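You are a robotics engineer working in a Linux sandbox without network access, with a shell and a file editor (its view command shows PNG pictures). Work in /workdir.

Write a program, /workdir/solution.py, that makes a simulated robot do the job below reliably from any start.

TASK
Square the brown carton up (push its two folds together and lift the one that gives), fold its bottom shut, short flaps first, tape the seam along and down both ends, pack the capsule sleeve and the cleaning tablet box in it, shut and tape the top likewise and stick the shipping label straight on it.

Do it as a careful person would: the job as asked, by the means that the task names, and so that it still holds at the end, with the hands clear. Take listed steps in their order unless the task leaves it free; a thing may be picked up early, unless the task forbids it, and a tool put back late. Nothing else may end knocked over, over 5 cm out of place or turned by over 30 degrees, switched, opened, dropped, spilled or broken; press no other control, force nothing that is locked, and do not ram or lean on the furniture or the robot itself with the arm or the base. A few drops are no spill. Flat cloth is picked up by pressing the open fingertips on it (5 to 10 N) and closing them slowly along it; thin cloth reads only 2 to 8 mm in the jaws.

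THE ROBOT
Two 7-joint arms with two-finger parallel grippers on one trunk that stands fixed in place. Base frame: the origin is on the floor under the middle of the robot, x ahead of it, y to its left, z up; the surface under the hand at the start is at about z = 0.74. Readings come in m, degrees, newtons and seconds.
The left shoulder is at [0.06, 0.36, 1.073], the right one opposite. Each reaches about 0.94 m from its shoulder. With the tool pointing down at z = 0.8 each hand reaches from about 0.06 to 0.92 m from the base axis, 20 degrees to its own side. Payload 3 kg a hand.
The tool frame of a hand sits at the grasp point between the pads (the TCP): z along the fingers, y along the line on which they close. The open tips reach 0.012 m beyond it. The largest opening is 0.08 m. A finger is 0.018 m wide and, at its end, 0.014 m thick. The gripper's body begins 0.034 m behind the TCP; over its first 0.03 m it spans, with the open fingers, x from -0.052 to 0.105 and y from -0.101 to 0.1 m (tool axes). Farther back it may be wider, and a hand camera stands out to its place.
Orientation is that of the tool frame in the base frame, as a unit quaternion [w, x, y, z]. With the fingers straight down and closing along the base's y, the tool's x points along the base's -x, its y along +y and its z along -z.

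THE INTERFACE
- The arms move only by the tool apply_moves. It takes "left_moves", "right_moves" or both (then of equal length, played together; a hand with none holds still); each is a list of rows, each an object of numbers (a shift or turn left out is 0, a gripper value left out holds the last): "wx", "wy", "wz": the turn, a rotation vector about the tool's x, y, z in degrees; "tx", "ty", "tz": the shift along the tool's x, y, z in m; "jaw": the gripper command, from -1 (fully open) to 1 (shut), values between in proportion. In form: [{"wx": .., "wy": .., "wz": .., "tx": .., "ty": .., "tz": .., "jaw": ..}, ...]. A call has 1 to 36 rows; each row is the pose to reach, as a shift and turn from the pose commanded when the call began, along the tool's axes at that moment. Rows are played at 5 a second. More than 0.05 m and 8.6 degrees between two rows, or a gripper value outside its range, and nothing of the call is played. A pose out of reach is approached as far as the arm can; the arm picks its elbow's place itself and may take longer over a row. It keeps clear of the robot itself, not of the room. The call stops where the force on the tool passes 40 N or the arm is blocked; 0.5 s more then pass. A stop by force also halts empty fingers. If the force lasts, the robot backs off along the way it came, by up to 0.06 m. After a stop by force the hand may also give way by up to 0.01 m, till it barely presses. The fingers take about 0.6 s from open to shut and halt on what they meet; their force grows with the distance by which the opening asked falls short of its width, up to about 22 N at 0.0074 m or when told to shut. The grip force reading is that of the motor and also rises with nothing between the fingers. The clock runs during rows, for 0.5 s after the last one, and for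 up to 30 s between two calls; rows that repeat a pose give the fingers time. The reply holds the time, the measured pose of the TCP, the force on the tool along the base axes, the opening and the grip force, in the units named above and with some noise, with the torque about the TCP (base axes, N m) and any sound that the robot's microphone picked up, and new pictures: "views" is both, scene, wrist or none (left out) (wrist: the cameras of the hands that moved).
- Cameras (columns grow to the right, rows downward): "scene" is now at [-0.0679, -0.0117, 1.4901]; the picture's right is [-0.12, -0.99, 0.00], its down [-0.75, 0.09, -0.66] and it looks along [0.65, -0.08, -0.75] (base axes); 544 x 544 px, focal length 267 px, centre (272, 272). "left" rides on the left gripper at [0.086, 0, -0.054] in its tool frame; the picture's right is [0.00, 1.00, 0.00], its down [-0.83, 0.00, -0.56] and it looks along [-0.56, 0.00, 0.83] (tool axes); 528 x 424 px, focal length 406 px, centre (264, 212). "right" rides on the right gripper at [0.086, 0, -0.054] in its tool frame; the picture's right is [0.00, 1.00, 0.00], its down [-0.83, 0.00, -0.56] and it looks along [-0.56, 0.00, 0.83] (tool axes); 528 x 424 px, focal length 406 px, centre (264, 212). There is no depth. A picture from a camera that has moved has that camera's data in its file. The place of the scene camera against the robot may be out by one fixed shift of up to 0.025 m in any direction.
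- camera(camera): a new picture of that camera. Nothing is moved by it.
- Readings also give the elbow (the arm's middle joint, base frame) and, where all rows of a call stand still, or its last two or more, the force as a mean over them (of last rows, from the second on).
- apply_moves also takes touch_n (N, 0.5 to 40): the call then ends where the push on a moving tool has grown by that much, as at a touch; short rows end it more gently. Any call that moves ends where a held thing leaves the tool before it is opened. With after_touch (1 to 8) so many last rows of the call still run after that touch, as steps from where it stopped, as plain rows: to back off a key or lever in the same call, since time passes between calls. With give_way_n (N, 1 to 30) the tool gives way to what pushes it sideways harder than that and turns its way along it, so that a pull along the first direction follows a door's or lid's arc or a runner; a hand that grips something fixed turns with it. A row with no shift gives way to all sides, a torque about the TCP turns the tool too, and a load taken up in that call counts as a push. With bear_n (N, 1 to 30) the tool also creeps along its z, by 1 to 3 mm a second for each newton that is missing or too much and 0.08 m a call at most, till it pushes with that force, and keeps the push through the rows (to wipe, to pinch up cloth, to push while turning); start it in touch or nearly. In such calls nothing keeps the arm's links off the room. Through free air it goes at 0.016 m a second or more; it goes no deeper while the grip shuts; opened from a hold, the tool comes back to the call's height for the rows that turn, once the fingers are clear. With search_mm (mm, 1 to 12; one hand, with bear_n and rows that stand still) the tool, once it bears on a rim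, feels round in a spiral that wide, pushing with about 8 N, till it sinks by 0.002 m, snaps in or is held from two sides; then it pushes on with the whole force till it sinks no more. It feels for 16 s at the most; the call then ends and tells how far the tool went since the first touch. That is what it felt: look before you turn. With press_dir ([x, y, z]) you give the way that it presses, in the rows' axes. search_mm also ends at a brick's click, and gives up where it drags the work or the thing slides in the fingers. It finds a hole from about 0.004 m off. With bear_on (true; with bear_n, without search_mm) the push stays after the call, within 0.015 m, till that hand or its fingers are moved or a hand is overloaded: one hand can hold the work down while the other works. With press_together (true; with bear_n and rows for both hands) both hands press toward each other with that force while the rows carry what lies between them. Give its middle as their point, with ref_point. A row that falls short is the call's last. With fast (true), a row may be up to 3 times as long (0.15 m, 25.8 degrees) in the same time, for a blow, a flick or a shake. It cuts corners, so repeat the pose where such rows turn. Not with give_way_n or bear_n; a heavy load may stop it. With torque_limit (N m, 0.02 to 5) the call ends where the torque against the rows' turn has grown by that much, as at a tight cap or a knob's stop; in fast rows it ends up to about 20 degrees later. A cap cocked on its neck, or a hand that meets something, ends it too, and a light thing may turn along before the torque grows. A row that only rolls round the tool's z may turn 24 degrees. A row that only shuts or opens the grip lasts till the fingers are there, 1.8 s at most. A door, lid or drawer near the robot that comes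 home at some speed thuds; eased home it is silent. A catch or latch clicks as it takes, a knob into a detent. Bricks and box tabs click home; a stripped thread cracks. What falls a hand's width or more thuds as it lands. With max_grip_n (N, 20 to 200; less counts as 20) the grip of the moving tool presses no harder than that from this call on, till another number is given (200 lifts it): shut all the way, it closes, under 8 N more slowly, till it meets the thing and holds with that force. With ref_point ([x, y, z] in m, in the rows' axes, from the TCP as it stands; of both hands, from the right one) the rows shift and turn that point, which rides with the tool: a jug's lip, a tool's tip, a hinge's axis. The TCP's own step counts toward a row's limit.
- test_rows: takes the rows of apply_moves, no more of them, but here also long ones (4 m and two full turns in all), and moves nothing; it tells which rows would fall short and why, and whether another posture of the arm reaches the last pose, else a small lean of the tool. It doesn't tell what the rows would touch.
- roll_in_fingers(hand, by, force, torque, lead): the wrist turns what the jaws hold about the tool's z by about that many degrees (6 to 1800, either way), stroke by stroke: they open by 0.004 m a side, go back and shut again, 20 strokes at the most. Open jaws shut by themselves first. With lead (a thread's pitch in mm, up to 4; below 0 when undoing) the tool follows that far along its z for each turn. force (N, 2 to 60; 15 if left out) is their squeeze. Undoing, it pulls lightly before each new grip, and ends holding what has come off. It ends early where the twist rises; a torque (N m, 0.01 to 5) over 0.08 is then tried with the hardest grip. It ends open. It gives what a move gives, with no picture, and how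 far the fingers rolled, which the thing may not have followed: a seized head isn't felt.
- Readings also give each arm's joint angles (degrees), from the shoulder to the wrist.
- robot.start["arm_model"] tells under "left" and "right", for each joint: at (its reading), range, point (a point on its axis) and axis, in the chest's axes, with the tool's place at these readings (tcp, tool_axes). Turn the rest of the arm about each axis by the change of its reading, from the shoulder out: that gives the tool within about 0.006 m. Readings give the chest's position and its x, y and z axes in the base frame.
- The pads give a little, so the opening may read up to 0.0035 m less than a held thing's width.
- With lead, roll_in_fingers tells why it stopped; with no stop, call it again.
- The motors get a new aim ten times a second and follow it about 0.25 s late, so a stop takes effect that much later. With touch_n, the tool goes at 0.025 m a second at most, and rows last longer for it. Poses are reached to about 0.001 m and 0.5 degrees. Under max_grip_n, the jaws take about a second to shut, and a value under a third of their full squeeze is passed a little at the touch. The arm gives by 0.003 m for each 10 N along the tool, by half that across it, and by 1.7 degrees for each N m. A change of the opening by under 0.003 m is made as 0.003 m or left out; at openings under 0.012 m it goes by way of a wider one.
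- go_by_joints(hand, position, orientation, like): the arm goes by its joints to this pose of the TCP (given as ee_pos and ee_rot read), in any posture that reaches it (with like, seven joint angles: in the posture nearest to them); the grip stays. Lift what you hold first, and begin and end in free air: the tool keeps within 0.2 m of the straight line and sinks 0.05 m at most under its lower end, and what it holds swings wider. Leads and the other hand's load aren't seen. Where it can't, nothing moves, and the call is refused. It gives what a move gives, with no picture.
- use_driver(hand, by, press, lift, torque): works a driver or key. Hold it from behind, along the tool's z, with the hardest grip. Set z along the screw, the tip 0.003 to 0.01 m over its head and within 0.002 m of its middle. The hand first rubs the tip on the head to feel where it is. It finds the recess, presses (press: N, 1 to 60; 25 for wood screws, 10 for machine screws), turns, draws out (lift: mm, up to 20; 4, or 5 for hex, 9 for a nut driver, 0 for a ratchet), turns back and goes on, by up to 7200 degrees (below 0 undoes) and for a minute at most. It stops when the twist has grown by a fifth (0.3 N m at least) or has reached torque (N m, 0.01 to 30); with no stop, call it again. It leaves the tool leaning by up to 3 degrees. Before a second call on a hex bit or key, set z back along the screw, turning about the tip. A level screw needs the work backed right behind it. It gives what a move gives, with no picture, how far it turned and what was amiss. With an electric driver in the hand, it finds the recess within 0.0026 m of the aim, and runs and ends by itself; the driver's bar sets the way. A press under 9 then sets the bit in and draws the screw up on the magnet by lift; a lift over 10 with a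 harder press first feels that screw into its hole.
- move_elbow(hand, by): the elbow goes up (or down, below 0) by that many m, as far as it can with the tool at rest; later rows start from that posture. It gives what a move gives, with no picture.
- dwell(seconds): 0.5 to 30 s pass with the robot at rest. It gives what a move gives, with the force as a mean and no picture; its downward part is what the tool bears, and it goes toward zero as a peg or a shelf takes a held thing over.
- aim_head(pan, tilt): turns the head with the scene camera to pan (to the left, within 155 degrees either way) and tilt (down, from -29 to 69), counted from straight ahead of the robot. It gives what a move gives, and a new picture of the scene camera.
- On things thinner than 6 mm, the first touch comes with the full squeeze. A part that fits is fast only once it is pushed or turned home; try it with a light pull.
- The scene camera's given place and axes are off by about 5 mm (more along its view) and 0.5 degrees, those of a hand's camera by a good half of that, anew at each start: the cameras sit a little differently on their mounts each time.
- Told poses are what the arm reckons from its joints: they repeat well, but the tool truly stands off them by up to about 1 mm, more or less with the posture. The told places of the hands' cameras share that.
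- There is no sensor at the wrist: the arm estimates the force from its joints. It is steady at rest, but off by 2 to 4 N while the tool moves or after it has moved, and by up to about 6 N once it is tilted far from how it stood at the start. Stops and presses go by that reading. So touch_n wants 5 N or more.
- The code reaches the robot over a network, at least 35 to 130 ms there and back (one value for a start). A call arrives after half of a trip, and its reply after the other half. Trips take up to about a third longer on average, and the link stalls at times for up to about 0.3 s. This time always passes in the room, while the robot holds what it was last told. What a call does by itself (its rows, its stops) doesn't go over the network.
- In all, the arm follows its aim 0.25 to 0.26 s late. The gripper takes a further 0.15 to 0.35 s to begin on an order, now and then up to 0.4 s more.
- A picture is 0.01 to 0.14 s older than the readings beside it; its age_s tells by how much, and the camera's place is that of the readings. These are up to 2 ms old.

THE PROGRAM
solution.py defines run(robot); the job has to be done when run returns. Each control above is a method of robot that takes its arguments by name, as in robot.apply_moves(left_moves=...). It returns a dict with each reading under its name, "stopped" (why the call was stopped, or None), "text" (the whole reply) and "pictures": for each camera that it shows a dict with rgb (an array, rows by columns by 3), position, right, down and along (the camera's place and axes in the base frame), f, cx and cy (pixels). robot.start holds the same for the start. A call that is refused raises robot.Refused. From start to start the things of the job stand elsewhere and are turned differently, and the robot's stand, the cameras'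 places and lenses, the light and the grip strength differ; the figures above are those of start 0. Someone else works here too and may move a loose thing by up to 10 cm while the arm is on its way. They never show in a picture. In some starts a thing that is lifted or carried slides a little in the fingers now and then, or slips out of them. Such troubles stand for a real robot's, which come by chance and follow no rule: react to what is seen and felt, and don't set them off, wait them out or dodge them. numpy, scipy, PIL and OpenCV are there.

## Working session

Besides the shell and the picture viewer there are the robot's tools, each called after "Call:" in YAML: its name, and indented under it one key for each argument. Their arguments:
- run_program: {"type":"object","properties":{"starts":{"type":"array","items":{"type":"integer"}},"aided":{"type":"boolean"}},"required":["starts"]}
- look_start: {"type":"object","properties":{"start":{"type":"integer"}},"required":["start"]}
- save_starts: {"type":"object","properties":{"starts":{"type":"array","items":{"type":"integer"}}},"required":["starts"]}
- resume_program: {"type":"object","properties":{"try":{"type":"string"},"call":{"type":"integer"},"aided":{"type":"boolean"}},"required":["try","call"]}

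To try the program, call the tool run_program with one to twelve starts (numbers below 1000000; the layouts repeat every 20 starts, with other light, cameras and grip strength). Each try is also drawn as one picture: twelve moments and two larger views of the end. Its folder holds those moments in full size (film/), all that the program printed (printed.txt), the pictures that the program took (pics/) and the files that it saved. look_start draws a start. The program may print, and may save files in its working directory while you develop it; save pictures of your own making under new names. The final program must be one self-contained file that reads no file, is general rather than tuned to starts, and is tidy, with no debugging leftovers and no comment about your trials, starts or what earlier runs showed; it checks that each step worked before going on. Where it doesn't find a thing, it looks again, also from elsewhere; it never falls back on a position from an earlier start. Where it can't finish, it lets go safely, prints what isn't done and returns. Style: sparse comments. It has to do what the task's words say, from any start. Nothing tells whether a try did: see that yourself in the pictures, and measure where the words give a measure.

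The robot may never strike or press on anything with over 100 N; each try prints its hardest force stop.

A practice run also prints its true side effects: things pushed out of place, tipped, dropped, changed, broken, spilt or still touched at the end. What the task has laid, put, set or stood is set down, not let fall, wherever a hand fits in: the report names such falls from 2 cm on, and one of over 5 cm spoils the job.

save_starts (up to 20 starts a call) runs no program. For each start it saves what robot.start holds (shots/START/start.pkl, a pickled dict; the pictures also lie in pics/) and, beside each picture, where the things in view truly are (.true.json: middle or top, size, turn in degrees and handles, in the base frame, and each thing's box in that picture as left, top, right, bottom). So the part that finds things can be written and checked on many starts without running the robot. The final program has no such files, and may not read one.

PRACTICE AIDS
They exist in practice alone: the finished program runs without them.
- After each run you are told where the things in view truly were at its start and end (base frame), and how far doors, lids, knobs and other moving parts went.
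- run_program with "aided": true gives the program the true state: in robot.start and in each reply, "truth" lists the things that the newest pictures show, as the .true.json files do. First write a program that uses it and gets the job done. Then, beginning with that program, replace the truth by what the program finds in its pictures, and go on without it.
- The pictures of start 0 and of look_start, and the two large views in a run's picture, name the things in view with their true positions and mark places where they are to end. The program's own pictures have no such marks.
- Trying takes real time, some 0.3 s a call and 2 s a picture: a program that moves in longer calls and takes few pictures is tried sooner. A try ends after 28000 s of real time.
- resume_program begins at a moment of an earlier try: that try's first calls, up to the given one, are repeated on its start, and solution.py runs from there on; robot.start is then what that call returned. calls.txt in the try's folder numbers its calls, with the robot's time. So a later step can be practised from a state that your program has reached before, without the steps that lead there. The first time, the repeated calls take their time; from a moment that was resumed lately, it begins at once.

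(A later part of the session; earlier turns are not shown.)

```bash
cd /workdir && cat src/c_vision.py src/d_poses.py
```

```text
CAMERA_AT = V(0.086, 0, -0.054)
CAMERA_AXES = np.array([[0, 1, 0], [-0.8264, 0, -0.5631], [-0.5631, 0, 0.8264]])
# Two edges at which a finger's dark tip meets its white shank: tool frame, y from the pad.
FINGER_EDGES = np.array([[[0.009, 0.0091, 0.0093], [0.009, 0.0091, -0.0053]], [[0.009, 0.008, -0.0053], [0.0, 0.0082, -0.0053]]])


def disc(x, y, radius, zs):
    return np.array([(x + radius * np.cos(a), y + radius * np.sin(a), z) for a in np.arange(16) * np.pi / 8 for z in zs])


def flat_shape():
    return [block((-0.121, 0.121), (-0.1715, 0.1715), (TABLE, TABLE + 0.008))]


def tube_shape(lean=0.0, far=0.121):
    points = block((-0.121, far), (-HALF[1], HALF[1]), (TABLE, TABLE + 2 * HALF[0]))
    return [points + np.outer(points[:, 2] - LYING, np.tan(np.radians(lean)) * Y)]


def box_shape(z, short=90.0, long=90.0):
    """The standing carton with its middle at height z and its upper flaps folded in by these angles."""
    parts = [block((-HALF[0], HALF[0]), (-HALF[1], HALF[1]), (TABLE, z + 0.05))]
    for angle, out, reach, width, up in ((short, Y, 0.1025, 0.068, 0.0465), (long, X, 0.0725, 0.1, 0.051)):
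        a = np.radians(angle)
        for s in (-1, 1):
            parts.append(np.array([(z + up + d * np.cos(a)) * Z + s * (reach - d * np.sin(a)) * out + w * np.cross(Z, out)
                                   for d in (0, FLAP) for w in (-width, width)]))
    return parts


def gun_shape():
    return [block((-0.058, 0.069), (-0.01, 0.01), (TABLE + 0.016, TABLE + 0.042)), disc(0.13, 0.026, 0.037, [TABLE + 0.055])]


def goods_shape(name):
    length, width, height = SIZE[name]
    return [block((-length / 2, length / 2), (-width / 2, width / 2), (TABLE, TABLE + height))]


def label_shape(z=LABEL_Z):
    return [block((-LABEL_HALF[0], LABEL_HALF[0]), (-LABEL_HALF[1], LABEL_HALF[1]), [z])]


def feeder_shape():
    return [block((-0.034, 0.086), (-0.059, 0.059), (TABLE, LABEL_Z - 0.001))] + label_shape()


def within(x, low, high, soft=0.05):
    return np.clip(0.5 + np.minimum(x - low, high - x) / (2 * soft), 0, 1)


def climb(score, start, stride, halvings):
    at, stride = np.array(start, float), np.array(stride, float)
    best = score(at)
    for _ in range(halvings):
        for _ in range(12):
            before = best
            for move in (*np.diag(stride), *np.diag(-stride)):
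                rating = score(at + move)
                if rating > best:
                    at, best = at + move, rating
            if best == before:
                break
        stride /= 2
    return at, best


class Lens:
    """What is learnt about one camera: the table's tint in it, and how far it sits off its told place."""

    def __init__(self):
        self.tint, self.shift = None, np.zeros(3)

    def calibrate(self, picture, gap):
        grey = cv2.GaussianBlur(np.log(picture["rgb"].astype(np.float32).mean(2) + 8), (0, 0), 0.8)
        edge = np.vstack([np.linspace(*ends, 16)[1:-1] for ends in FINGER_EDGES]) + gap / 2 * Y
        sides = [(np.vstack([edge + k * Y, (edge + k * Y) * (1, -1, 1)]) - CAMERA_AT) @ CAMERA_AXES.T for k in (4e-4, -4e-4)]

        def contrast(shifts):
            rays = [points - np.reshape(shifts, (-1, 1, 3)) for points in sides]
            light, dark = (cv2.remap(grey, np.float32(d[..., :2] / d[..., 2:] * picture["f"] + (picture["cx"], picture["cy"]) - 0.5),
                                     None, cv2.INTER_LINEAR, borderMode=cv2.BORDER_REPLICATE) for d in rays)
            return np.clip(light - dark, -1, 1.2).mean(1)

        across = np.linspace(-0.007, 0.007, 29)
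        shifts = block(across, across, 2 * across)
        shift, rating = climb(lambda v: contrast(v)[0], shifts[contrast(shifts).argmax()], (3e-4, 3e-4, 6e-4), 4)
        if rating > 0.4:
            self.shift = shift
        return rating


class View:
    def __init__(self, picture, lens, edge=0.0):
        self.axes = np.array([picture["right"], picture["down"], picture["along"]], float)
        self.eye = np.array(picture["position"]) + lens.shift @ self.axes
        self.f, self.centre = picture["f"], V(picture["cx"], picture["cy"]) - 0.5
        rgb = cv2.GaussianBlur(picture["rgb"].astype(np.float32), (0, 0), 0.7) + 4
        self.shape = rgb.shape[:2]
        tint = np.log(rgb[..., ::2] / rgb[..., 1:2])
        ground = self.on_plane(np.dstack(np.indices(self.shape)[::-1]), TABLE)
        self.over_table = ground[..., 0] > edge
        self.fingers = np.zeros(self.shape, bool)
        self.fingers[305:, :140] = self.fingers[305:, -140:] = self.shape[0] < self.shape[1]
        if lens.tint is None:
            sample = tint[(abs(ground[..., 0] - 0.6) < 0.22) & (abs(ground[..., 1]) < 0.6)]
            sample = sample[within(sample[:, 1] - sample[:, 0], 0.1, 0.7) > 0.5]
            lens.tint = np.median(sample, 0)
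            for _ in range(3):
                lens.tint = np.median(sample[np.linalg.norm(sample - lens.tint, axis=1) < 0.1], 0)
        red, blue = np.moveaxis(tint - lens.tint, 2, 0)
        self.table = within(red, -0.17, 0.07, 0.025) * within(blue, -0.07, 0.2, 0.025)
        self.light = rgb[..., 1] / min(165, np.median(rgb[..., 1][self.table >= min(0.5, self.table.max())]))
        neutral = within(red, 0.05, 0.3, 0.025) * within(blue, -0.32, -0.05, 0.025)
        bright = within(self.light, 1.35, 9, 0.15)
        self.colours = {
            CARTON: within(red, 0.2, 0.85) * within(blue, -1.6, -0.3),
            GUN: within(red, 0.88, 3, 0.1) * within(blue, -0.62, 0.1, 0.1),
            "purple": within(red, 0.25, 2) * within(blue, 0.1, 2),
            "stripe": within(red, -3, -0.3) * within(blue, 0.1, 2),
            "grey": neutral,
            LABEL: neutral * bright}
        glare = bright * within(red, 0.05, 0.6) * within(blue, -0.28, 2)
        self.colours[SLEEVE] = np.maximum(self.colours["purple"], glare)
        self.colours[TABLETS] = np.maximum(within(red, -3, -0.17), neutral * within(self.light, 0.55, 9, 0.1))
        scale = self.f / abs(self.eye[2] - TABLE)
        inner = ndimage.distance_transform_edt(cv2.blur(self.table, (5, 5)) < 0.5) > 0.07 * scale
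        large = ndimage.distance_transform_edt(~inner) < 0.07 * scale + 2 if inner.any() else inner
        self.weights = {SLEEVE: 1 - 0.5 * glare}
        self.colours[TABLETS] = np.maximum(self.colours[TABLETS] * ~large, within(red, -3, -0.17))
        for name, size in ((SLEEVE, 0.008), (TABLETS, 0.005), (LABEL, 0.008)):
            k = int(size * scale) // 2 * 2 + 3
            self.colours[name] = cv2.morphologyEx(self.colours[name], cv2.MORPH_CLOSE, np.ones((k, k)))

    def project(self, points):
        d = (points - self.eye) @ self.axes.T
        return self.centre + self.f * d[..., :2] / np.maximum(d[..., 2:], 0.02)

    def on_plane(self, pixels, z):
        rays = (pixels - self.centre) / self.f @ self.axes[:2] + self.axes[2]
        return self.eye + rays * (z - self.eye[2]) / np.minimum(rays[..., 2:], -1e-3)

    def sample(self, image, points):
        return cv2.remap(np.float32(image), np.float32(self.project(points)), None, cv2.INTER_LINEAR)

    def draw(self, parts, place):
        mask = np.zeros(self.shape, np.uint8)
        for part in parts:
            cv2.fillConvexPoly(mask, cv2.convexHull(np.int32(16 * self.project(placed(part, place)))), 1, shift=4)
        return mask

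    def evidence(self, colour):
        """For each pixel, how much it speaks for (above 0) or against a thing of this colour being there."""
        own, weight = self.colours[colour], self.weights.get(colour, 1)
        against = 1.0 if colour == LABEL else 0.25 + 0.75 * self.table
        return cv2.GaussianBlur(np.float32((own * weight - (1 - own) * against) * self.over_table), (0, 0), 1.0)

    def fit(self, colour, shape, guesses, stride=(0.016, 0.016, 8), halvings=7):
        """Lays the outline of shape(*rest) over that colour. Gives (x, y, yaw, *rest) and the match, at most 1."""
        evidence = self.evidence(colour)

        def score(v):
            mask = self.draw(shape(*v[3:]), v)
            return cv2.mean(evidence, mask)[0] * cv2.countNonZero(mask)

        rough = max((climb(score, guess, stride, 2) for guess in guesses), key=lambda result: result[1])[0]
        best = climb(score, rough, np.array(stride) / 4, halvings - 2)[0]
        return best, self.match(colour, shape(*best[3:]), best)

    def match(self, colour, parts, place):
        inside = self.draw(parts, place)
        pixels = self.project(placed(np.vstack(parts), place))
        seen = np.mean(np.all((pixels > -10) & (pixels < V(*self.shape[::-1]) + 10), axis=1))
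        rim = cv2.dilate(inside, np.ones((11, 11))) - cv2.dilate(inside, np.ones((3, 3)))
        own = np.float32(self.colours[colour])
        return seen * cv2.mean(own, inside)[0] * (1 - cv2.mean(own, rim * self.over_table.astype(np.uint8))[0])

    def table_starts(self):
        """For lines across the table, the x at which its top begins."""
        xs, ys = np.arange(0.1, 0.5, 0.002), np.arange(-0.6, 0.5, 0.02)
        points = block(xs, ys, [TABLE]).reshape(len(xs), len(ys), 3)
        top = self.sample(self.table, points) > 0.5
        first = np.argmax(ndimage.binary_opening(top, np.ones((12, 1))), 0)
        in_sight = self.sample(np.ones(self.shape), points)[first - 4, np.arange(len(ys))] > 0.99
        return list(xs[first][in_sight & (first > 4)])

    def blobs(self, colour, z, least):
        """The middles, at height z, of the largest patches of a colour within reach."""
        mask = np.uint8((self.colours[colour] > 0.5) & self.over_table)
        _, _, stats, middles = cv2.connectedComponentsWithStats(mask)
        points = self.on_plane(middles[1:], z)
        areas = stats[1:, 4] * (np.linalg.norm(points - self.eye, axis=1) / self.f) ** 2
        good = (areas > least) & (points[:, 0] < 0.85) & (abs(points[:, 1]) < 0.65)
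        return points[good][np.argsort(-areas[good])][:5]

    def search(self, name, shape):
        """Looks all over the picture for a thing. Gives the best match and its place."""
        colour, least, turns = {CARTON: (CARTON, 0.012, (-45, 0, 45)), GUN: (GUN, 0.0012, range(0, 360, 30)),
                                SLEEVE: ("purple", 0.0004, (0, 45, 90, 135)), TABLETS: ("stripe", 0.0001, (0, 45, 90, 135)),
                                LABEL: (LABEL, 0.002, (-60, 0, 60))}[name]
        rated = [(0.0, None)]
        for middle in self.blobs(colour, np.vstack(shape())[:, 2].mean(), least):
            offset = V(0.11, 0.02, 0) * (name == GUN)
            place, match = self.fit(name, shape, [(*(middle - rot(Z, a) @ offset)[:2], a) for a in turns], halvings=6)
            place[2] = wrap(place[2], 360 if name == GUN else 180)
            if name == LABEL:
                rim = self.draw(feeder_shape(), place) - self.draw(label_shape(), place)
                match *= cv2.mean(np.float32((self.light < 1.25) & (self.colours["grey"] + (self.light < 0.45) > 0.3)), rim)[0]
            rated.append((match, place))
        return max(rated, key=lambda result: result[0])


# Poses are (position, rotation) of a hand, in the axes of the thing that they work on.
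LOOKOUT = {L: (V(0.35, 0.27, 1.25), rot(Z, -12) @ rot(Y, 12) @ down()),
           R: (V(0.35, -0.39, 1.25), rot(Z, 12) @ rot(Y, 12) @ down())}
HOME = {L: (V(0.38, 0.36, 1.06), down()), R: (V(0.38, -0.46, 1.06), down())}
GUN_GRIP, GUN_ROLLER = V(0.05, 0, 0), V(0.235, -0.033, 0)
GUN_TOOL = rot(Y, -17.5) @ down()


def on(place, pose):
    origin, K = axes(place)
    return origin + K @ pose[0], K @ pose[1]


def raised(pose, z):
    return V(*pose[0][:2], max(z, pose[0][2])), pose[1]


def touch(at, r, toward, gap=0.0, finger=0):
    """The pose in which the fingertips' leading corner, edge or face, seen along `toward`, lies at `at`."""
    corners = np.array([r @ V(x, side * (gap / 2 + y), 0.012) for x in (-0.009, 0.009) for y in (0, 0.014)
                        for side in (-1, 1) if side * finger >= 0])
    depth = corners @ toward
    weight = np.exp((depth - depth.max()) / 0.0007)
    lead = weight @ corners / weight.sum()
    return at - lead - toward * (depth.max() - lead @ toward), r


def view_pose(h, target, distance, lean=20):
    along = unit(V(np.tan(np.radians(lean)), -0.15 * SIDE[h], -1))
    r = frame(along, Y) @ CAMERA_AXES
    return target - distance * along - r @ CAMERA_AT, r


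def square_pose(h, a, push=0.0, press=0.003):
    """The end walls have risen by a degrees. The left hand backs one fold, the right one hooks the other."""
    fold, s = V(0, 0.17 - 0.06 * ramp(a, 30, 75), TABLE), np.radians(a)
    if h == L:
        tilt, away = 7 + 23 * ramp(a, 30, 70), ramp(a, 105, 130)
        r = rot(X, -tilt) @ down(-90)
        out = max(0, 0.012 - 0.08 / np.tan(np.radians(min(a, 105)))) + 0.1 * away
        up = 0.001 + 0.018 * np.sin(np.radians(tilt)) + 0.003 * ramp(a, 15, 30) + 0.12 * away
        return fold + V(0, out, up) - r @ V(-0.009, 0, 0.012), r
    tilt = 10 - 5 * ramp(a, 55, 85) - 5 * ramp(a, 100, 120)
    r = rot(X, tilt) @ down()
    along = -0.2 - 0.14 * np.cos(s) + push + (0.002 - push) * ramp(a, 5, 30)
    up = 0.0036 + 0.14 * np.sin(s) + (0.0035 - 0.046 * np.sin(np.radians(tilt)) - press) * ramp(a, 70, 95)
    return fold + V(0, along, up) - r @ V(0, -0.023, 0.012), r


# Quarter turns of the carton: its middle's height before and after, where it is clamped, the hands' first pitch.
FLIPS = ((LYING, UPSIDE_DOWN, V(-0.015, 0, 0.02), -30), (UPSIDE_DOWN, LYING, V(-0.03, 0, 0), -35),
         (LYING, UPRIGHT, V(-0.03, 0, 0.02), -50))


def flip_pose(h, flip, k, lift=0.0, out=-0.002):
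    before, after, grip, pitch = flip
    s, a = SIDE[h], np.radians(90 * k)
    height = TABLE + (before - TABLE) * np.cos(a) + (after - TABLE) * np.sin(a) + lift
    r = rot(Y, pitch + 90 * k) @ rot(X, s * 28) @ frame(-s * Y, Z) @ rot(X, -10 if h == L else 14)
    return touch(rot(Y, 90 * k) @ grip + V(0, s * (HALF[1] + out), height), r, -s * Y)


def flap_pose(hinge, inward, angle, r, reach, off, gap, finger=0):
    a = np.radians(angle)
    normal = np.sin(a) * Z - np.cos(a) * inward
    return touch(hinge + reach * (np.cos(a) * Z + np.sin(a) * inward) + (0.00175 + off) * normal, r, -normal, gap, finger)


def short_pose(h, z, a, off=0.0):
    s = SIDE[h]
    r = rot(X, -s * np.interp(a, (0, 90, 135), (35, 25, 20))) @ down()
    return flap_pose(V(-0.008, s * 0.102, z + 0.0465), -s * Y, a, r, 0.038, off, 0.08, -s)


def long_pose(h, z, a, off=0.0):
    s, lean = -SIDE[h], np.interp(a, (-25, 10), (0, 30))
    r, hinge = rot(Y, s * lean) @ down(90 + 90 * s), V(s * 0.072, 0, z + 0.051)
    if a < -lean:
        return hinge + FLAP * rot(Y, -s * a) @ Z + r @ V(0.0105 + off, 0, 0.001), r
    return flap_pose(hinge, -s * X, a, r, np.interp(a, (40, 70), (0.058, 0.042)), off, 0.06)


def spread_pose(h, z, a, off=0.0):
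    s = -SIDE[h]
    r = rot(Y, s * np.interp(a, (30, 90), (30, 18))) @ down(90 + 90 * s)
    off += 0.013 * np.tan(np.radians(max(0, 30 - a)))
    return flap_pose(V(s * 0.072, 0, z + 0.051), s * X, a, r, np.interp(a, (30, 70), (0.058, 0.05)), off, 0.06)


def hold_pose(z, along, up):
    return touch(V(0, along, z + HALF[2] + up), rot(Z, -45) @ rot(Y, -28) @ down(), -Z, 0.06)


def gun_pose(z, along, up, pitch=-85):
    """The roller's axis lies over the seam at y = along, `up` above the carton's top."""
    x = rot(X, -pitch) @ -Y
    gun = np.column_stack([x, np.cross(X, x), X])
    return V(0, along, z + HALF[2] + up) + gun @ (GUN_GRIP - GUN_ROLLER), gun @ GUN_TOOL


def gun_detour(z):
    """From the right, behind the hand that holds the flaps, to the left end wall."""
    ways = [(V(x, y, 1.065), rot(Y, a) @ GUN_TOOL) for x, y, a in ((0.12, -0.28, 45), (0.11, 0.07, 45), (0.06, 0.16, 62))]
    return ways + [gun_pose(z, 0.15, 0), gun_pose(z, 0.138, -0.05)]


def grasp_pose(name, roll=0):
    """Near the thing's rear end, leaning back from the rest of it."""
    length, _, height = SIZE[name]
    return V(0.016 - length / 2, 0, TABLE + height / 2) + rot(X, roll) @ Z * (height / 2 - 0.004), rot(X, roll) @ rot(Y, -28) @ down(180)


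def pack_pose(side, end, z):
    return V(side * 0.023, -end * 0.035, z), rot(Y, -side * 6) @ down(-90 * end)


def pinch_pose(at):
    """Fingers one above the other, pitched down along x, with their tips at `at`."""
    r = frame(rot(Y, 45) @ X, Y)
    return at - 0.012 * r[:, 2], r


def wipe_pose(x, y, up, tilt):
    return touch(V(x, y, UPRIGHT + HALF[2] + up), rot(X, -tilt) @ down(-90), -Z, 0.03)
```

```bash
cd /workdir && cat src/e_plan.py; cat dev/m2.py dev/m3.py dev/m1.py
```

```text
HAND_POINTS = np.vstack([block((-0.022, 0.022), np.linspace(-0.1, 0.1, 7), (-0.036, -0.07, -0.11)),
                         block((0.05, 0.08, 0.108), (-0.013, 0.013), (-0.05, -0.082)),
                         block([-0.052], (-0.016, 0.016), (-0.043, -0.08)), disc(0, 0, 0.05, (-0.15, -0.22))[::3]])
CARRY = 0.12
CORNER, CELL, CELLS = V(0.15, -0.75, TABLE), 0.01, (80, 140, 32)
GRID = CORNER + CELL * np.moveaxis(np.indices(CELLS), 0, -1)
BODIES = {GUN: [block((-0.06, 0.09), (-0.012, 0.015), (TABLE, TABLE + 0.045)), disc(0.13, 0.026, 0.054, (TABLE, TABLE + 0.058)),
                block((0.17, 0.247), (-0.045, -0.005), (TABLE, TABLE + 0.058))],
          LABEL: feeder_shape(), CARTON: flat_shape(), **{name: goods_shape(name) for name in SIZE}}


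def hand_points(poses, gap=0.0):
    points = np.vstack([HAND_POINTS, block((-0.009, 0.009), (-gap / 2 - 0.014, gap / 2 + 0.014), (0.012, -0.015))])
    return np.vstack([p + points @ r.T for p, r in poses])


def filled(corners, step=0.04):
    low, high = corners.min(0), corners.max(0)
    return block(*(np.linspace(a, b, int((b - a) / step) + 2) for a, b in zip(low, high)))


def solid(parts, place):
    taken = np.zeros(CELLS, bool)
    for part in parts:
        outline, foot = np.int32(16 * (placed(part, place) - CORNER)[:, 1::-1] / CELL), np.zeros(CELLS[:2], np.uint8)
        cv2.fillConvexPoly(foot, cv2.convexHull(outline), 1, shift=4)
        taken |= (foot[..., None] > 0) & (GRID[..., 2] <= part[:, 2].max())
    return taken


def traced(points):
    taken, cells = np.zeros(CELLS, bool), np.int32(np.round((points - CORNER) / CELL))
    taken[tuple(cells[np.all((cells >= 0) & (cells < CELLS), axis=1)].T)] = True
    return taken


class Room:
    """Tells how far points keep from the cells that are taken."""

    def __init__(self, *taken):
        taken = np.any(taken, axis=0)
        self.distance = CELL * (ndimage.distance_transform_edt(~taken) - ndimage.distance_transform_edt(taken))

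    def clearance(self, points):
        return ndimage.map_coordinates(self.distance, ((points - CORNER) / CELL).T, order=1, mode="nearest").min()


def clutter(views, places):
    """The cells taken by things that are not part of the job. These are taken to rise backward from their foot."""
    ground, bare, covered = GRID[:, :, 0], np.zeros(CELLS[:2], bool), np.zeros(CELLS[:2], bool)
    for view in views:
        known = np.any([view.draw(BODIES[name], place) for name, place in places.items()], axis=0)
        in_sight = (cv2.dilate(np.uint8(known), np.ones((15, 15))) == 0) & view.over_table & ~view.fingers
        bare |= view.sample(view.table * view.over_table, ground) > 0.5
        covered |= view.sample(in_sight, ground) > 0.99
    covered = ndimage.binary_closing(ndimage.binary_opening(covered & ~bare, np.ones((2, 2))), np.ones((1, 19))) & ~bare
    height = np.zeros(CELLS[:2])
    for i in range(1, CELLS[0]):
        height[i] = covered[i] * np.clip(height[i - 1] + 1.9 * CELL, 0.025, 0.27)
    return covered[..., None] & (GRID[..., 2] - TABLE <= height[..., None])


def part_way(a, b, k):
    return np.asarray(a) + (np.asarray(b) - a) * k


def lying_place(bench):
    return V(bench[0] + 0.025, bench[1], 0)


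def squaring_sweep(flat):
    hands = hand_points([square_pose(h, a, -0.012 * (a < 5)) for h in HANDS for a in (2, 20, 45, 70, 105)], 0.02)
    return placed(np.vstack([hands, filled(block((-0.121, 0.121), (-0.17, 0.17), [TABLE + 0.005]))]), flat)


def flip_sweep(flip):
    """The points that the hands and the carton take up in a quarter turn, for several shares of it."""
    before, after = flip[:2]
    body = filled(block((-0.121, 0.121), (-HALF[1], HALF[1]), (-0.07, 0.07)), 0.07)
    if before != LYING:
        body = body[body[:, 0] > -0.07] @ rot(Y, 90).T
    elif after == UPRIGHT:
        body = body[body[:, 0] < 0.07]
    sweep = {}
    for k in (0, 0.3, 0.7, 1):
        poses = [flip_pose(h, flip, k, 0.01 * (0 < k < 1), out) for h in HANDS for out in ([0] if 0 < k < 1 else (0, 0.022))]
        height = TABLE + (before - TABLE) * np.cos(k * np.pi / 2) + (after - TABLE) * np.sin(k * np.pi / 2)
        sweep[k] = np.vstack([hand_points(poses), body @ rot(Y, 90 * k).T + height * Z])
    return sweep


FLIP_SWEEPS = [flip_sweep(flip) for flip in FLIPS]
BENCH_SWEEP = np.vstack([
    hand_points([short_pose(h, UPRIGHT, a, 0.015 * (a == 0)) for h in HANDS for a in (0, 60, 100, 139)], 0.08),
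    hand_points([long_pose(h, UPRIGHT, a) for h in HANDS for a in (-80, -10, 30, 92)], 0.06),
    hand_points([spread_pose(h, UPRIGHT, a) for h in HANDS for a in (60, 115)], 0.06),
    hand_points([hold_pose(UPRIGHT, y, 0) for y in (-0.065, 0.04)] + [gun_pose(UPRIGHT, 0.138, -0.05)]),
    filled(block((-0.03, 0.03), (0.1, 0.18), (UPRIGHT - 0.01, UPRIGHT + 0.05)))])
OPEN_CARTON = [block((-0.14, 0.14), (-HALF[1], HALF[1]), (TABLE, UPRIGHT + 0.09)),
               block((-HALF[0], HALF[0]), (-0.11, 0.11), (TABLE, UPRIGHT + 0.12))]


def turning_sweep(number, start, end):
    return np.vstack([placed(points, part_way(start, end, k)) for k, points in FLIP_SWEEPS[number].items()])


def bench_sweep(bench):
    lying = lying_place(bench)
    return np.vstack([placed(BENCH_SWEEP, bench), turning_sweep(1, bench, lying), turning_sweep(2, lying, bench)])


def opening_sweep(start, flat, bench):
    outline = filled(block((-0.121, 0.121), (-0.17, 0.17), [TABLE + 0.005]))
    slide = [placed(outline, part_way(start, flat, k)) for k in (0.5, 0.75)] if np.any(start != flat) else []
    return np.vstack([squaring_sweep(flat), turning_sweep(0, flat, bench), *slide])


def lack(room, points, wanted=0.025):
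    return max(0.0, wanted - room.clearance(points))


def choose_bench(fixed, goods, edge):
    """Where the carton stands to be shut: the right arm must reach behind its left end, and not be folded up."""
    def cost(bench):
        x, y, yaw = bench
        sweep = bench_sweep(bench)
        stretch = max(0, x - 0.43 + 0.7 * (y + 0.085))
        return (lack(fixed, sweep) + 0.1 * lack(goods, sweep) + 0.6 * stretch + 0.3 * max(0, 0.43 - x)
                + max(0, edge + 0.095 - x) + 0.0004 * abs(yaw + 2) + 0.02 * abs(y + 0.1))

    return min(block(np.arange(0.42, 0.47, 0.005), np.arange(-0.17, -0.045, 0.01), (-8, -5, -2, 1, 4)), key=cost)


def choose_flat(fixed, goods, edge, start, bench):
    """Where the flat carton is squared up: where it lies, if there is room and the elbows allow it."""
    def cost(flat):
        x, y, yaw = flat
        sweep = opening_sweep(start, flat, bench)
        folded = max(0, 0.405 + 0.0045 * abs(yaw - 2 + 40 * min(0, y)) - x)
        overhang = max(0, edge + 0.085 + 0.0017 * abs(yaw) - x)
        moved = 0.003 * np.any(flat != start) + 0.02 * np.linalg.norm((flat - start) * (1, 1, 0.002))
        return lack(fixed, sweep) + 0.1 * lack(goods, sweep, 0.015) + 0.3 * folded + overhang + 0.3 * max(0, y - 0.04) + moved

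    return min([start, *block(np.arange(0.4, 0.505, 0.015), np.arange(-0.18, 0.07, 0.015), range(-15, 21, 5))], key=cost)


def grasp_points(name, roll):
    pose = grasp_pose(name, roll)
    return hand_points([pose, shifted(pose, 0.05 * Z)], SIZE[name][1] + 0.022)


Way = collections.namedtuple("Way", "cramped hand end roll onward goal")


def grasps(name, place, room):
    """The ways to take a thing, the roomiest first. `end` is its place as seen from the end that is held."""
    ways = [Way(lack(room, placed(grasp_points(name, roll), end), 0.02) + 0.0003 * abs(roll) + 0.02 * max(0, SIDE[h] * (MIDDLE - end[1])),
                h, end, roll, [], None) for end in (place, place + V(0, 0, 180)) for roll in (0, 14, -14) for h in HANDS]
    return sorted(ways, key=lambda way: way.cramped)


def packings(name, start, room, carton):
    for way in grasps(name, start, room):
        for heading in sorted((-1, 1), key=lambda heading: abs(wrap(90 * heading + carton[2] - way.end[2]))):
            inside = [on(carton, pack_pose(1 if name == SLEEVE else -1, heading, z)) for z in (1.03, 0.87, 0.817)]
            yield way._replace(onward=[levelled(on(way.end, grasp_pose(name))), *inside])


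def parkings(name, start, now, later, swept, edge):
    """Ways to set a thing down clear of the carton's path, where it can be taken again."""
    body, hand = filled(BODIES[name][0], 0.03), grasp_points(name, 0)
    spots = []
    for place in block(np.arange(0.28, 0.74, 0.02), np.arange(-0.44, 0.45, 0.02), range(-180, 180, 30)):
        points = placed(body, place)
        if points[:, 0].min() > edge + 0.015 and now.clearance(points) > 0.01 and swept.clearance(points) > 0:
            cramped = lack(swept, points, 0.03) + lack(now, points) + lack(later, placed(hand, place), 0.03)
            spots.append((cramped + 0.03 * max(0, place[0] - 0.58), place))
    spots = sorted(spots, key=lambda spot: spot[0])[:500]
    ways = [way._replace(cramped=way.cramped + cost + np.linalg.norm(wrap(place - way.end) * (0.005, 0.005, 3e-5)), goal=place)
            for way in grasps(name, start, now) for cost, place in spots if SIDE[way.hand] * place[1] > -0.16]
    load = np.vstack([hand, body]) + CARRY * Z
    for way in sorted(ways, key=lambda way: way.cramped):
        if min(now.clearance(placed(load, way.end + k * wrap(way.goal - way.end))) for k in steps(0, 1, 0.125)) > 0.015:
            pose = on(way.goal, grasp_pose(name))
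            yield way._replace(onward=[shifted(pose, CARRY * Z), shifted(pose, 0.02 * Z), pose, levelled(pose)])


def first_in_reach(name, ways, arms):
    tried = collections.Counter()
    for way in ways:
        pose, kind = on(way.end, grasp_pose(name, way.roll)), (way.hand, way.end[2], way.onward[-1][1][0, 0] > 0)
        tried[kind] += 1
        lifted = shifted(on(way.end, grasp_pose(name)), CARRY * Z)
        if tried[kind] < 7 and arms[way.hand].posture([levelled(pose), pose, lifted, *way.onward])[1] > 8:
            return way


from m1 import *
import time
ims=[]; S=surveys(); want=[int(a) for a in sys.argv[1:]] or list(S)
for i in want:
    j=cached(i,S[i]); im=base(j); t0=time.time()
    for n,p in j.places.items(): draw(im,n,p)
    j.bench=choose_bench(j.room(GUN,LABEL),j.room(*SIZE),j.edge); log=[]
    def park(name,now,later,swept):
        w=first_in_reach(name,parkings(name,j.places[name],now,later,swept,j.edge),ARM)
        if w is None: log.append(name[:3]+' NONE'); return
        log.append(f'{name[:3]} {w.hand[0]} c{w.cramped*1000:.0f} r{w.roll} {w.goal.round(2)}'); j.places[name]=w.goal; draw(im,name,w.goal,False)
    j.park=park; j.make_room(); flat=j.choose_flat(); draw(im,CARTON,flat,False); COL['b']=(0,0,0); draw(im,'b',j.bench,False,box_shape(UPRIGHT)[:1])
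    fixed=j.room(GUN,LABEL); goods=j.room(*SIZE); s=''
    for name in SIZE:
        w=first_in_reach(name,packings(name,j.places[name],j.room(GUN,LABEL,*([TABLETS] if name==SLEEVE else []),extra=[solid(OPEN_CARTON,j.bench)]),j.bench),ARM); s+=' NONE' if w is None else f' {w.hand[0]}{w.cramped*1000:.0f}'
    cl=[1000*r.clearance(sw) for sw in (bench_sweep(j.bench),opening_sweep(j.places[CARTON],flat,j.bench)) for r in (fixed,goods)]
    print(i,j.bench,flat.round(3),'cl',np.int32(cl),'|',' | '.join(log),'| pack',s,'%.0fs'%(time.time()-t0),flush=True)
    cv2.putText(im,str(i),(5,230),0,.6,(255,0,0)); ims.append(im)
ims+=[ims[0]*0]*(-len(ims)%4); Image.fromarray(np.vstack([np.hstack(ims[k:k+4]) for k in range(0,len(ims),4)])).save('/tmp/m.png')
from m1 import *
S=surveys()
for i in map(int,sys.argv[1:]):
    j=cached(i,S[i]); j.bench=choose_bench(j.room(GUN,LABEL),j.room(*SIZE),j.edge)
    def park(name,now,later,swept):
        print(i,name,[(w.hand[0],int(w.end[2]),w.roll,int(w.cramped*1000)) for w in grasps(name,j.places[name],now)])
        tried=collections.Counter()
        for way in parkings(name,j.places[name],now,later,swept,j.edge):
            pose,kind=on(way.end,grasp_pose(name,way.roll)),(way.hand,way.end[2],way.onward[-1][1][0,0]>0); tried[kind]+=1
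            if tried[kind]>=4: continue
            lifted=shifted(on(way.end,grasp_pose(name)),CARRY*Z); A=ARM[way.hand]
            m=A.posture([levelled(pose),pose,lifted,*way.onward])[1]
            print('  ',way.hand[0],int(way.end[2]),way.roll,int(way.cramped*1000),way.goal.round(2),'m %.0f grasp %.0f goal %.0f'%(m,A.posture([levelled(pose),pose,lifted])[1],A.posture(way.onward)[1]))
            if m>8: j.places[name]=way.goal; break
    j.park=park; j.make_room()
from s1 import *
s0=start(0); ARM={h:Arm(s0['arm_model'][h],np.array(s0['chest position'])) for h in HANDS}
class FakeBot: arms=ARM
def job_of(fs):
    views,edge,P=views_of(fs); j=Job.__new__(Job); j.edge=edge; j.bot=FakeBot()
    j.places={n:max((v.search(n,sh) for v in views),key=lambda r:r[0])[1] for n,sh in SHAPES.items()}
    j.clutter=clutter(views,j.places); j.views=views; return j
def cached(i,fs):
    f=f'/tmp/job{i}.pkl'; import os
    if not os.path.exists(f):
        j=job_of(fs); pickle.dump((j.edge,j.places,fs),open(f,'wb'))
    edge,places,_=pickle.load(open(f,'rb')); views,_,_=views_of(fs); j=Job.__new__(Job); j.edge=edge; j.bot=FakeBot(); j.places=places; j.clutter=clutter(views,places); return j
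S_=3
def px(p): return np.int32(np.c_[(0.65-p[:,1])*100*S_,(0.95-p[:,0])*100*S_])
def base(j):
    h=j.clutter.sum(2); im=np.dstack([np.uint8(255-h*8)]*3)[::-1,::-1]; im=cv2.resize(im,None,fx=S_,fy=S_,interpolation=0)
    cv2.line(im,(0,int((0.95-j.edge)*100*S_)),(500,int((0.95-j.edge)*100*S_)),(0,0,255)); return im
COL={CARTON:(200,130,50),GUN:(220,0,0),LABEL:(0,160,0),SLEEVE:(160,0,200),TABLETS:(0,120,255)}
def draw(im,name,place,fill=True,parts=None):
    for part in parts or BODIES[name]:
        c=cv2.convexHull(px(placed(part,place))); cv2.fillConvexPoly(im,c,COL[name]) if fill else cv2.polylines(im,[c],True,COL[name])
if __name__=='__main__':
    ims=[]
    for i,fs in surveys().items():
        j=cached(i,fs); im=base(j)
        for n,p in j.places.items(): draw(im,n,p)
        cv2.putText(im,str(i),(5,230),0,.6,(255,0,0)); ims.append(im)
    ims+=[ims[0]*0]*(-len(ims)%4); Image.fromarray(np.vstack([np.hstack(ims[k:k+4]) for k in range(0,len(ims),4)])).save('/tmp/m.png')
```

```bash
cd /workdir && cat src/f_job.py
```

```text
SHAPES = {CARTON: flat_shape, GUN: gun_shape, LABEL: label_shape,
          SLEEVE: lambda: goods_shape(SLEEVE), TABLETS: lambda: goods_shape(TABLETS)}


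class Job:
    def __init__(self, robot):
        self.robot, self.bot = robot, Bot(robot)
        self.lenses = {camera: Lens() for camera in (L, R, "scene")}
        self.places, self.edge, self.clutter, self.bench = {}, 0.0, None, None

    def picture(self, camera):
        return self.robot.camera(camera=camera)["pictures"][camera]

    def view(self, camera):
        return View(self.picture(camera), self.lenses[camera], self.edge)

    def home(self, hands=(R, L)):
        for h in hands:
            if np.linalg.norm(self.bot.aim[h][0] - HOME[h][0]) > 0.01:
                self.bot.enter({h: [HOME[h]]})

    def alone(self, h, poses, gap=None):
        self.home([other for other in HANDS if other != h])
        self.bot.enter({h: poses}, {h: gap})

    def search(self, name, shape, views):
        """Looks for a thing in these views and, while it isn't found, from other places."""
        lookouts = [(L, V(0.5, 0.0, TABLE)), (R, V(0.55, -0.3, TABLE)), (L, V(0.55, 0.3, TABLE)), (R, V(0.65, -0.05, TABLE))]
        while True:
            match, place = max((view.search(name, shape) for view in views), key=lambda result: result[0])
            if match > 0.5:
                return place
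            if not lookouts:
                raise Failed(f"the {name} wasn't found")
            views = [self.look(*lookouts.pop(0), 0.42)]

    def look(self, h, target, distance, lean=20):
        self.alone(h, [view_pose(h, target, distance, lean)], 0.08)
        return self.view(h)

    def locate(self, name, shape=None, extra=()):
        """A close look at a thing. Gives its place, then the values of the shape's arguments."""
        shape, place = shape or SHAPES[name], self.places[name]
        for lean in (20, 20, 30, 12):
            h = L if place[1] > -0.2 else R
            corners = placed(np.vstack(shape(*extra)), place)
            middle, span = (corners.max(0) + corners.min(0)) / 2, np.ptp(corners, axis=0)
            view = self.look(h, middle, 0.25 + 0.5 * span[2] + 0.3 * span[1], lean)
            fitted, match = view.fit(name, shape, [(*place, *extra)], (0.016, 0.016, 6, *[12] * len(extra)))
            self.note(name, fitted, match)
            if match > 0.7 and np.linalg.norm(fitted[:2] - place[:2]) < 0.04:
                self.places[name] = fitted[:3]
                return fitted
            place = fitted[:3] if match > 0.7 else self.search(name, lambda: shape(*extra), [view])
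        raise Failed(f"the {name} doesn't look as it should")

    def note(self, *a):
        pass

    def room(self, *names, extra=()):
        return Room(self.clutter, *extra, *(solid(BODIES[name], self.places[name]) for name in names if name in self.places))

    def both(self, place, pose, values, gap=None):
        self.bot.play({h: [on(place, pose(h, v)) for v in values] for h in HANDS}, {h: gap for h in HANDS})

    def survey(self):
        self.bot.enter({h: [LOOKOUT[h]] for h in HANDS}, {h: 0.08 for h in HANDS})
        pictures = {}
        for h in HANDS:
            pictures[h] = self.picture(h)
            if self.lenses[h].calibrate(pictures[h], self.bot.gap(h)) < 0.4:
                self.bot.jaws(h, 0.05)
                self.lenses[h].calibrate(self.picture(h), self.bot.gap(h))
        starts = sum((View(pictures[h], self.lenses[h]).table_starts() for h in HANDS), [])
        if len(starts) < 5:
            raise Failed("the table's edge wasn't found")
        self.edge = float(np.percentile(starts, 25))
        views = [View(pictures[h], self.lenses[h], self.edge) for h in HANDS]
        self.places = {name: self.search(name, shape, views) for name, shape in SHAPES.items()}
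        self.clutter = clutter(views, self.places)
        self.bench = choose_bench(self.room(GUN, LABEL), self.room(*SIZE), self.edge)

    def choose_flat(self):
        return choose_flat(self.room(GUN, LABEL), self.room(*SIZE), self.edge, self.places[CARTON], self.bench)

    def make_room(self):
        flat = self.choose_flat()
        gun = placed(hand_points([(GUN_GRIP + (TABLE + 0.029) * Z, GUN_TOOL)], 0.05), self.places[GUN])
        swept = Room(traced(np.vstack([bench_sweep(self.bench), opening_sweep(self.places[CARTON], flat, self.bench), gun])))
        for name in SIZE:
            rest = [other for other in self.places if other not in (name, CARTON)]
            later, now = self.room(*rest, extra=[solid(OPEN_CARTON, self.bench)]), self.room(*rest, CARTON)
            in_the_way = swept.clearance(placed(filled(BODIES[name][0], 0.03), self.places[name])) < 0.012
            way = None if in_the_way else first_in_reach(name, packings(name, self.places[name], later, self.bench), self.bot.arms)
            if way is None or way.cramped > 0.012:
                self.park(name, now, later, swept)

    def park(self, name, now, later, swept):
        way = self.take_goods(name, parkings(name, self.locate(name), now, later, swept, self.edge))
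        h, (high, low, pose, away) = way.hand, way.onward
        self.bot.move(h, high, low)
        self.check_held(name, h)
        self.bot.move(h, pose, step=0.01)
        self.bot.jaws(h, SIZE[name][1] + 0.02)
        self.bot.move(h, shifted(pose, 0.05 * Z), away)
        self.places[name] = way.goal

    def check_held(self, name, h):
        if self.bot.gap(h) < {GUN: 0.015}.get(name, 0.025):
            raise Failed(f"the {name} slipped out")

    def take_goods(self, name, ways):
        way = first_in_reach(name, ways, self.bot.arms)
        if way is None:
            raise Failed(f"the {name} is out of reach")
        h, width = way.hand, SIZE[name][1]
        pose, lifted = on(way.end, grasp_pose(name, way.roll)), shifted(on(way.end, grasp_pose(name)), CARRY * Z)
        self.note("take", h, str(way.end.round(2)), way.roll, way.cramped, "" if way.goal is None else str(way.goal.round(2)))
        self.alone(h, [shifted(pose, 0.05 * Z), pose, lifted, *way.onward], width + 0.022)
        self.bot.move(h, pose, step=0.02)
        self.bot.jaws(h, width - 0.005)
        self.bot.move(h, shifted(pose, 0.02 * Z), lifted)
        self.check_held(name, h)
        return way

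    def slide_carton(self):
        for _ in range(4):
            start = self.locate(CARTON)
            flat = self.choose_flat()
            if np.linalg.norm((flat - start) * (1, 1, 0.003)) < 0.012:
                return
            h = L if start[1] + flat[1] > -0.1 else R
            press = [touch(V(0, 0, TABLE + z), down(), -Z, 0.08) for z in (0.03, 0.0035)]
            self.alone(h, [on(start, press[0]), on(flat, press[1])], 0.08)
            self.bot.creep(h, on(start, press[1]))
            self.bot.play({h: path(self.bot.aim[h], [on(flat, press[1])], 0.008, 2)})
            self.bot.move(h, on(flat, press[0]), raised(on(flat, press[0]), 0.95))
            self.places[CARTON] = flat
        self.locate(CARTON)

    def square(self):
        bot, place = self.bot, self.places[CARTON]
        K = axes(place)[1]
        outside = {h: shifted(on(place, square_pose(h, 2)), K @ Y * SIDE[h] * 0.012) for h in HANDS}
        self.bot.enter({h: [shifted(outside[h], 0.012 * Z), *(on(place, square_pose(h, a)) for a in (45, 90))] for h in (R, L)},
                      {L: 0.0, R: 0.046})
        bot.creep(L, shifted(outside[L], -0.006 * Z), step=0.002, touch_n=6)
        error = bot.pose(L)[0][2] + 0.0015 - outside[L][0][2]
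        self.note("table", error, bot.last["stopped"])
        error = np.clip(error, -0.002, 0.003) * Z

        def pose(h, a, press=0.003):
            return shifted(square_pose(h, a, push, press), error * (h == L))

        bot.move_all({L: [shifted(outside[L], error)], R: [outside[R]]}, step=0.005)
        push, rest = 0.0, bot.force(R)
        bot.creep(L, on(place, pose(L, 2)))
        for push in steps(-0.003, 0.03, 0.003):
            bot.creep(R, on(place, pose(R, 2)))
            if (rest - bot.force(R)) @ K @ Y > 18:
                break
        self.note("push", push, rest - bot.force(R))
        self.both(place, pose, steps(2, 131, 4))
        bot.dwell(25)
        bot.play({R: [on(place, pose(R, a, 0.001)) for a in steps(131, 92, 4)]})
        bot.creep(R, shifted(bot.aim[R], K @ V(0, -0.012, 0.008)), step=0.002)
        bot.move_all({h: [shifted(bot.aim[h], K @ V(0, SIDE[h] * 0.03, 0.1))] for h in HANDS})
        self.places[CARTON] = place + (*K[:2, 1] * 0.01, 0)
        lean = self.locate(CARTON, tube_shape, [0])[3]
        if abs(lean) > 10:
            raise Failed("the carton isn't square")

    def flip(self, number, end):
        flip, start = FLIPS[number], self.places[CARTON]

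        def pose(h, k, lift=0.0, out=-0.002):
            return on(part_way(start, end, k), flip_pose(h, flip, k, lift, out))

        def play(values):
            self.bot.play({h: [pose(h, *v) for v in values] for h in HANDS})

        self.bot.enter({h: [pose(h, 0, 0.08, 0.045), pose(h, 0), pose(h, 0.3, 0.015), pose(h, 0.6, 0.015), pose(h, 1)] for h in (R, L)},
                      {h: 0.0 for h in HANDS})
        self.bot.move_all({h: [pose(h, 0, 0, 0.0185)] for h in HANDS})
        rest = {h: self.bot.force(h) for h in HANDS}
        play([(0, 0, out) for out in (0.0125, 0.0075, 0.0035, 0.0015, 0, -0.002, -0.002)])
        self.note("squeeze", *(self.bot.force(h) - rest[h] for h in HANDS))
        play([(0, lift) for lift in (0.002, 0.006, 0.011, 0.015)] + [(k * k * (3 - 2 * k), 0.015) for k in steps(0, 1, 1 / 25)]
             + [(1, lift) for lift in (0.011, 0.007, 0.004, 0.002, 0.0005, 0)])
        self.note("down", *(self.bot.force(h) - rest[h] for h in HANDS))
        play([(1, 0, out) for out in (0.0005, 0.0035, 0.0115, 0.0215)] + [(1, up, 0.0215 + up / 4) for up in steps(0, 0.16, 0.04)])
        self.places[CARTON] = V(*end)

    def stand_upside_down(self):
        self.flip(0, self.bench)
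        self.locate(CARTON, lambda: box_shape(UPSIDE_DOWN, 0, 0))

    def turn_upright(self):
        self.locate(CARTON, lambda: box_shape(UPSIDE_DOWN))
        self.flip(1, lying_place(self.bench))
        self.locate(CARTON, lambda: tube_shape(0, HALF[2]))
        self.flip(2, self.bench)
        self.locate(CARTON, lambda: box_shape(UPRIGHT, 0, 0))

    def bend(self, pose, start, limit, back, gap, hold, hover=0.015):
        """Both hands bend two opposite flaps together, so that the carton stays put."""
        place = self.places[CARTON]
        self.bot.enter({h: [on(place, shifted(pose(h, start, hover), 0.03 * Z)), *(on(place, pose(h, a)) for a in (start, 10, 90, limit))]
                       for h in (R, L)}, {h: gap for h in HANDS})
        self.bot.move_all({h: [on(place, pose(h, start, hover))] for h in HANDS}, step=0.015)
        rest = {h: self.bot.force(h) for h in HANDS}
        self.both(place, lambda h, off: pose(h, start, off), hover * V(0.66, 0.33, 0.13, 0))
        self.both(place, pose, [*steps(start, -10, 4)] * (start < -10) + [*steps(max(start, -10), 40, 2.8), *steps(40, limit, 4.5)])
        self.note("bent", *(self.bot.force(h) - rest[h] for h in HANDS))
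        self.bot.dwell(hold)
        self.both(place, pose, steps(limit, back, 5))
        return axes(place)[1]

    def fold_short_flaps(self, z):
        K = self.bend(lambda h, a, off=0.0: short_pose(h, z, a, off), 0, 152 if z == UPSIDE_DOWN else 139, 65, 0.08, 25)
        self.bot.move_all({h: [shifted(self.bot.aim[h], K @ V(0, SIDE[h] * 0.05, 0.13))] for h in HANDS})
        self.locate(CARTON, lambda long: box_shape(z, 85, long), [0 if z == UPSIDE_DOWN else -60])

    def fold_long_flaps(self, z):
        K = self.bend(lambda h, a, off=0.0: long_pose(h, z, a, off), 0 if z == UPSIDE_DOWN else -75, 92, 30, 0.06, 20)
        self.bot.move_all({h: [shifted(self.bot.aim[h], K @ V(-SIDE[h] * 0.03, 0, 0.1))] for h in HANDS})
        self.locate(CARTON, lambda: box_shape(z, 88, 48))

    def spread_flaps(self):
        self.bend(lambda h, a, off=0.0: spread_pose(h, UPRIGHT, a, off), 0, 115, 45, 0.06, 3, 0.008)
        self.bot.move_all({h: [shifted(self.bot.aim[h], 0.1 * Z)] for h in HANDS})
        self.locate(CARTON, lambda long: box_shape(UPRIGHT, 0, long), [-60])

    def hold(self, z, along):
        bot, place = self.bot, self.places[CARTON]
        bot.enter({L: [on(place, hold_pose(z, along, 0.13))]}, like=(52, 15, 3, 131, 5, 0, -8))
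        bot.move(L, on(place, hold_pose(z, along, 0.055)), gap=0.08)
        rest = bot.force(L)
        bot.creep(L, on(place, hold_pose(z, along, 0.02)), gap=0.08)
        bot.creep(L, on(place, hold_pose(z, along, -0.004)), gap=0.06)
        self.note("hold", bot.force(L) - rest)

    def gun_grip(self):
        pose = on(self.places[GUN], (GUN_GRIP + (TABLE + 0.029) * Z, GUN_TOOL))
        return pose, shifted(pose, 0.04 * Z), shifted(pose, V(0.05, 0, 0.24))

    def take_gun(self):
        pose, above, high = self.gun_grip()
        self.bot.enter({R: [high, above, pose]}, {R: 0.05})
        self.bot.move(R, above, gap=0.05)
        self.bot.move(R, pose, step=0.02)
        self.bot.jaws(R, 0.0)
        self.bot.move(R, above, high)
        self.check_held(GUN, R)

    def return_gun(self):
        pose, above, high = self.gun_grip()
        self.bot.move(R, high, above)
        self.bot.move(R, pose, step=0.01)
        self.bot.jaws(R, 0.05)
        self.bot.move(R, above, high)

    def tape(self, z):
        bot, end = self.bot, HALF[1]
        self.locate(GUN)
        self.home([R])
        self.hold(z, -0.065)
        self.take_gun()
        place = self.places[CARTON]

        def roll(points):
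            bot.play({R: [on(place, gun_pose(z, *point)) for point in points]})
            self.note("roll", points[-1], bot.force(R) - rest, bot.heard[-40:])

        bot.move(R, *(on(place, pose) for pose in gun_detour(z)))
        self.check_held(GUN, R)
        bot.move(R, on(place, gun_pose(z, end + 0.022, -0.05)), step=0.005)
        rest, bot.heard = bot.force(R), ""
        roll([(end + out, -0.05) for out in steps(0.022, 0.001, 0.002)])
        roll([(end + 0.001, up) for up in steps(-0.05, 0, 0.005)]
             + [(end + np.interp(up, (0, 0.014), (0.001, 0.003)), up) for up in steps(0, 0.014, 0.003)])
        roll([(end - s, np.interp(s, (0.01, 0.02), (0.014, 0.0095))) for s in steps(-0.003, 0.035, 0.003)])
        if "rip" not in bot.heard:
            raise Failed("the tape didn't take")
        bot.creep(L, on(place, hold_pose(z, -0.065, 0.02)), step=0.005)
        bot.move(L, on(place, shifted(hold_pose(z, -0.05, 0.04), -0.11 * X)))
        roll([(end - s, 0.0095, np.interp(s, (0.04, 0.19), (-85, -141))) for s in steps(0.035, 0.2, 0.006)])
        bot.move(L, on(place, hold_pose(z, 0.04, 0.04)), on(place, hold_pose(z, 0.04, 0.008)))
        bot.creep(L, on(place, hold_pose(z, 0.04, -0.003)))
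        roll([(-end - 0.0095 * np.sin(a), 0.0095 * np.cos(a), -141) for a in np.radians(steps(-15, 75, 15))]
             + [(-end - np.interp(up, (-0.012, 0), (0.004, 0.009)), up, -141) for up in steps(0, -0.052, 0.005)])
        roll([(-end - out, -0.052, -141) for out in steps(0.004, 0.13, 0.008)])
        if "snap" not in bot.heard:
            raise Failed("the tape wasn't cut")
        bot.move_all({R: [on(place, gun_pose(z, -end - 0.13, 0.05, -110))], L: [on(place, hold_pose(z, 0.04, 0.1))]})
        self.return_gun()

    def pack(self, name):
        bot, place = self.bot, self.places[CARTON]
        room = self.room(GUN, LABEL, *(other for other in SIZE if other != name), extra=[solid(OPEN_CARTON, place)])
        way = self.take_goods(name, packings(name, self.locate(name), room, place))
        h, (*over, inside) = way.hand, way.onward
        bot.move(h, *over)
        self.check_held(name, h)
        bot.creep(h, inside, step=0.005, touch_n=8)
        self.note("packed", bot.pose(h)[0], bot.last["stopped"])
        bot.jaws(h, SIZE[name][1] + 0.006)
        bot.move(h, shifted(bot.aim[h], 0.03 * Z), raised(bot.aim[h], 1.0), step=0.025)
        del self.places[name]
        self.locate(CARTON, lambda long: box_shape(UPRIGHT, 0, long), [-60])

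    def stick_label(self):
        bot = self.bot
        place = self.locate(CARTON, lambda: box_shape(UPRIGHT))
        label = self.locate(LABEL)
        bot.enter({L: [shifted(HOME[L], V(0.04, 0.18, 0))]})
        lifts = steps(0, 45, 7)
        pinch = [on(label, pinch_pose(V(-0.019, 0, LABEL_Z) - 0.025 * rot(Y, a) @ X)) for a in (0, *lifts)]
        back = shifted(pinch[0], -0.04 * pinch[0][1][:, 2])
        K = axes(label)[1]
        self.bot.enter({R: [shifted(back, 0.04 * Z), pinch[0]]}, {R: 0.032})
        bot.move(R, back)
        bot.move(R, pinch[0], step=0.01)
        bot.play({R: pinch[1:] + pinch[-1:] * 5}, {R: [*np.interp(lifts, (0, 45), (0.032, 0.016))] + [0.0] * 5})
        bot.move(R, shifted(pinch[-1], K @ V(-0.015, 0, 0.03)), shifted(pinch[-1], K @ V(-0.03, 0, 0.16)), step=0.012)
        self.note("pinched", bot.gap(R))
        x = -0.03

        def lay(back, up):
            return on(place, on((x, LABEL_HALF[0], 90), pinch_pose(V(-back, 0, UPRIGHT + HALF[2] + up))))

        bot.move(R, lay(0.06, 0.15), lay(0.058, 0.1), step=0.025)
        bot.enter({L: [on(place, wipe_pose(x, y, up, 22)) for y, up in ((0.11, 0.12), (0.035, 0), (-0.05, 0))]}, {L: 0.03})
        bot.creep(R, *(lay(*v) for v in ((0.058, 0.085), (0.063, 0.075), (0.08, 0.055), (0.091, 0.035), (0.094, 0.02))))
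        bot.move(L, on(place, wipe_pose(x, 0.02, 0.02, 22)), gap=0.03)
        bot.creep(L, on(place, wipe_pose(x, 0.02, -0.004, 22)))
        bot.jaws(R, 0.012)
        bot.creep(R, shifted(bot.aim[R], -0.03 * axes(place)[1] @ Y), step=0.002)
        bot.move(R, shifted(bot.aim[R], axes(place)[1] @ V(0, -0.12, 0.1)))
        for y in (0.02, 0.047, 0.0, -0.02, -0.047):
            bot.creep(L, *(on(place, wipe_pose(x, y, up, 22)) for up in (0.006, -0.004, -0.004, 0.006)))
        bot.move(L, raised(bot.aim[L], 1.0))

    def steps(self):
        return [("look the table over", self.survey), ("make room", self.make_room), ("lay the carton ready", self.slide_carton),
                ("square the carton up", self.square), ("stand it on its top", self.stand_upside_down),
                ("fold the bottom's short flaps", lambda: self.fold_short_flaps(UPSIDE_DOWN)),
                ("fold the bottom's long flaps", lambda: self.fold_long_flaps(UPSIDE_DOWN)),
                ("tape the bottom", lambda: self.tape(UPSIDE_DOWN)), ("turn the carton upright", self.turn_upright),
                ("spread the top flaps", self.spread_flaps),
                ("pack the capsule sleeve", lambda: self.pack(SLEEVE)), ("pack the tablet box", lambda: self.pack(TABLETS)),
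                ("fold the top's short flaps", lambda: self.fold_short_flaps(UPRIGHT)),
                ("fold the top's long flaps", lambda: self.fold_long_flaps(UPRIGHT)),
                ("tape the top", lambda: self.tape(UPRIGHT)), ("stick the label on", self.stick_label), ("clear the hands", self.home)]
```

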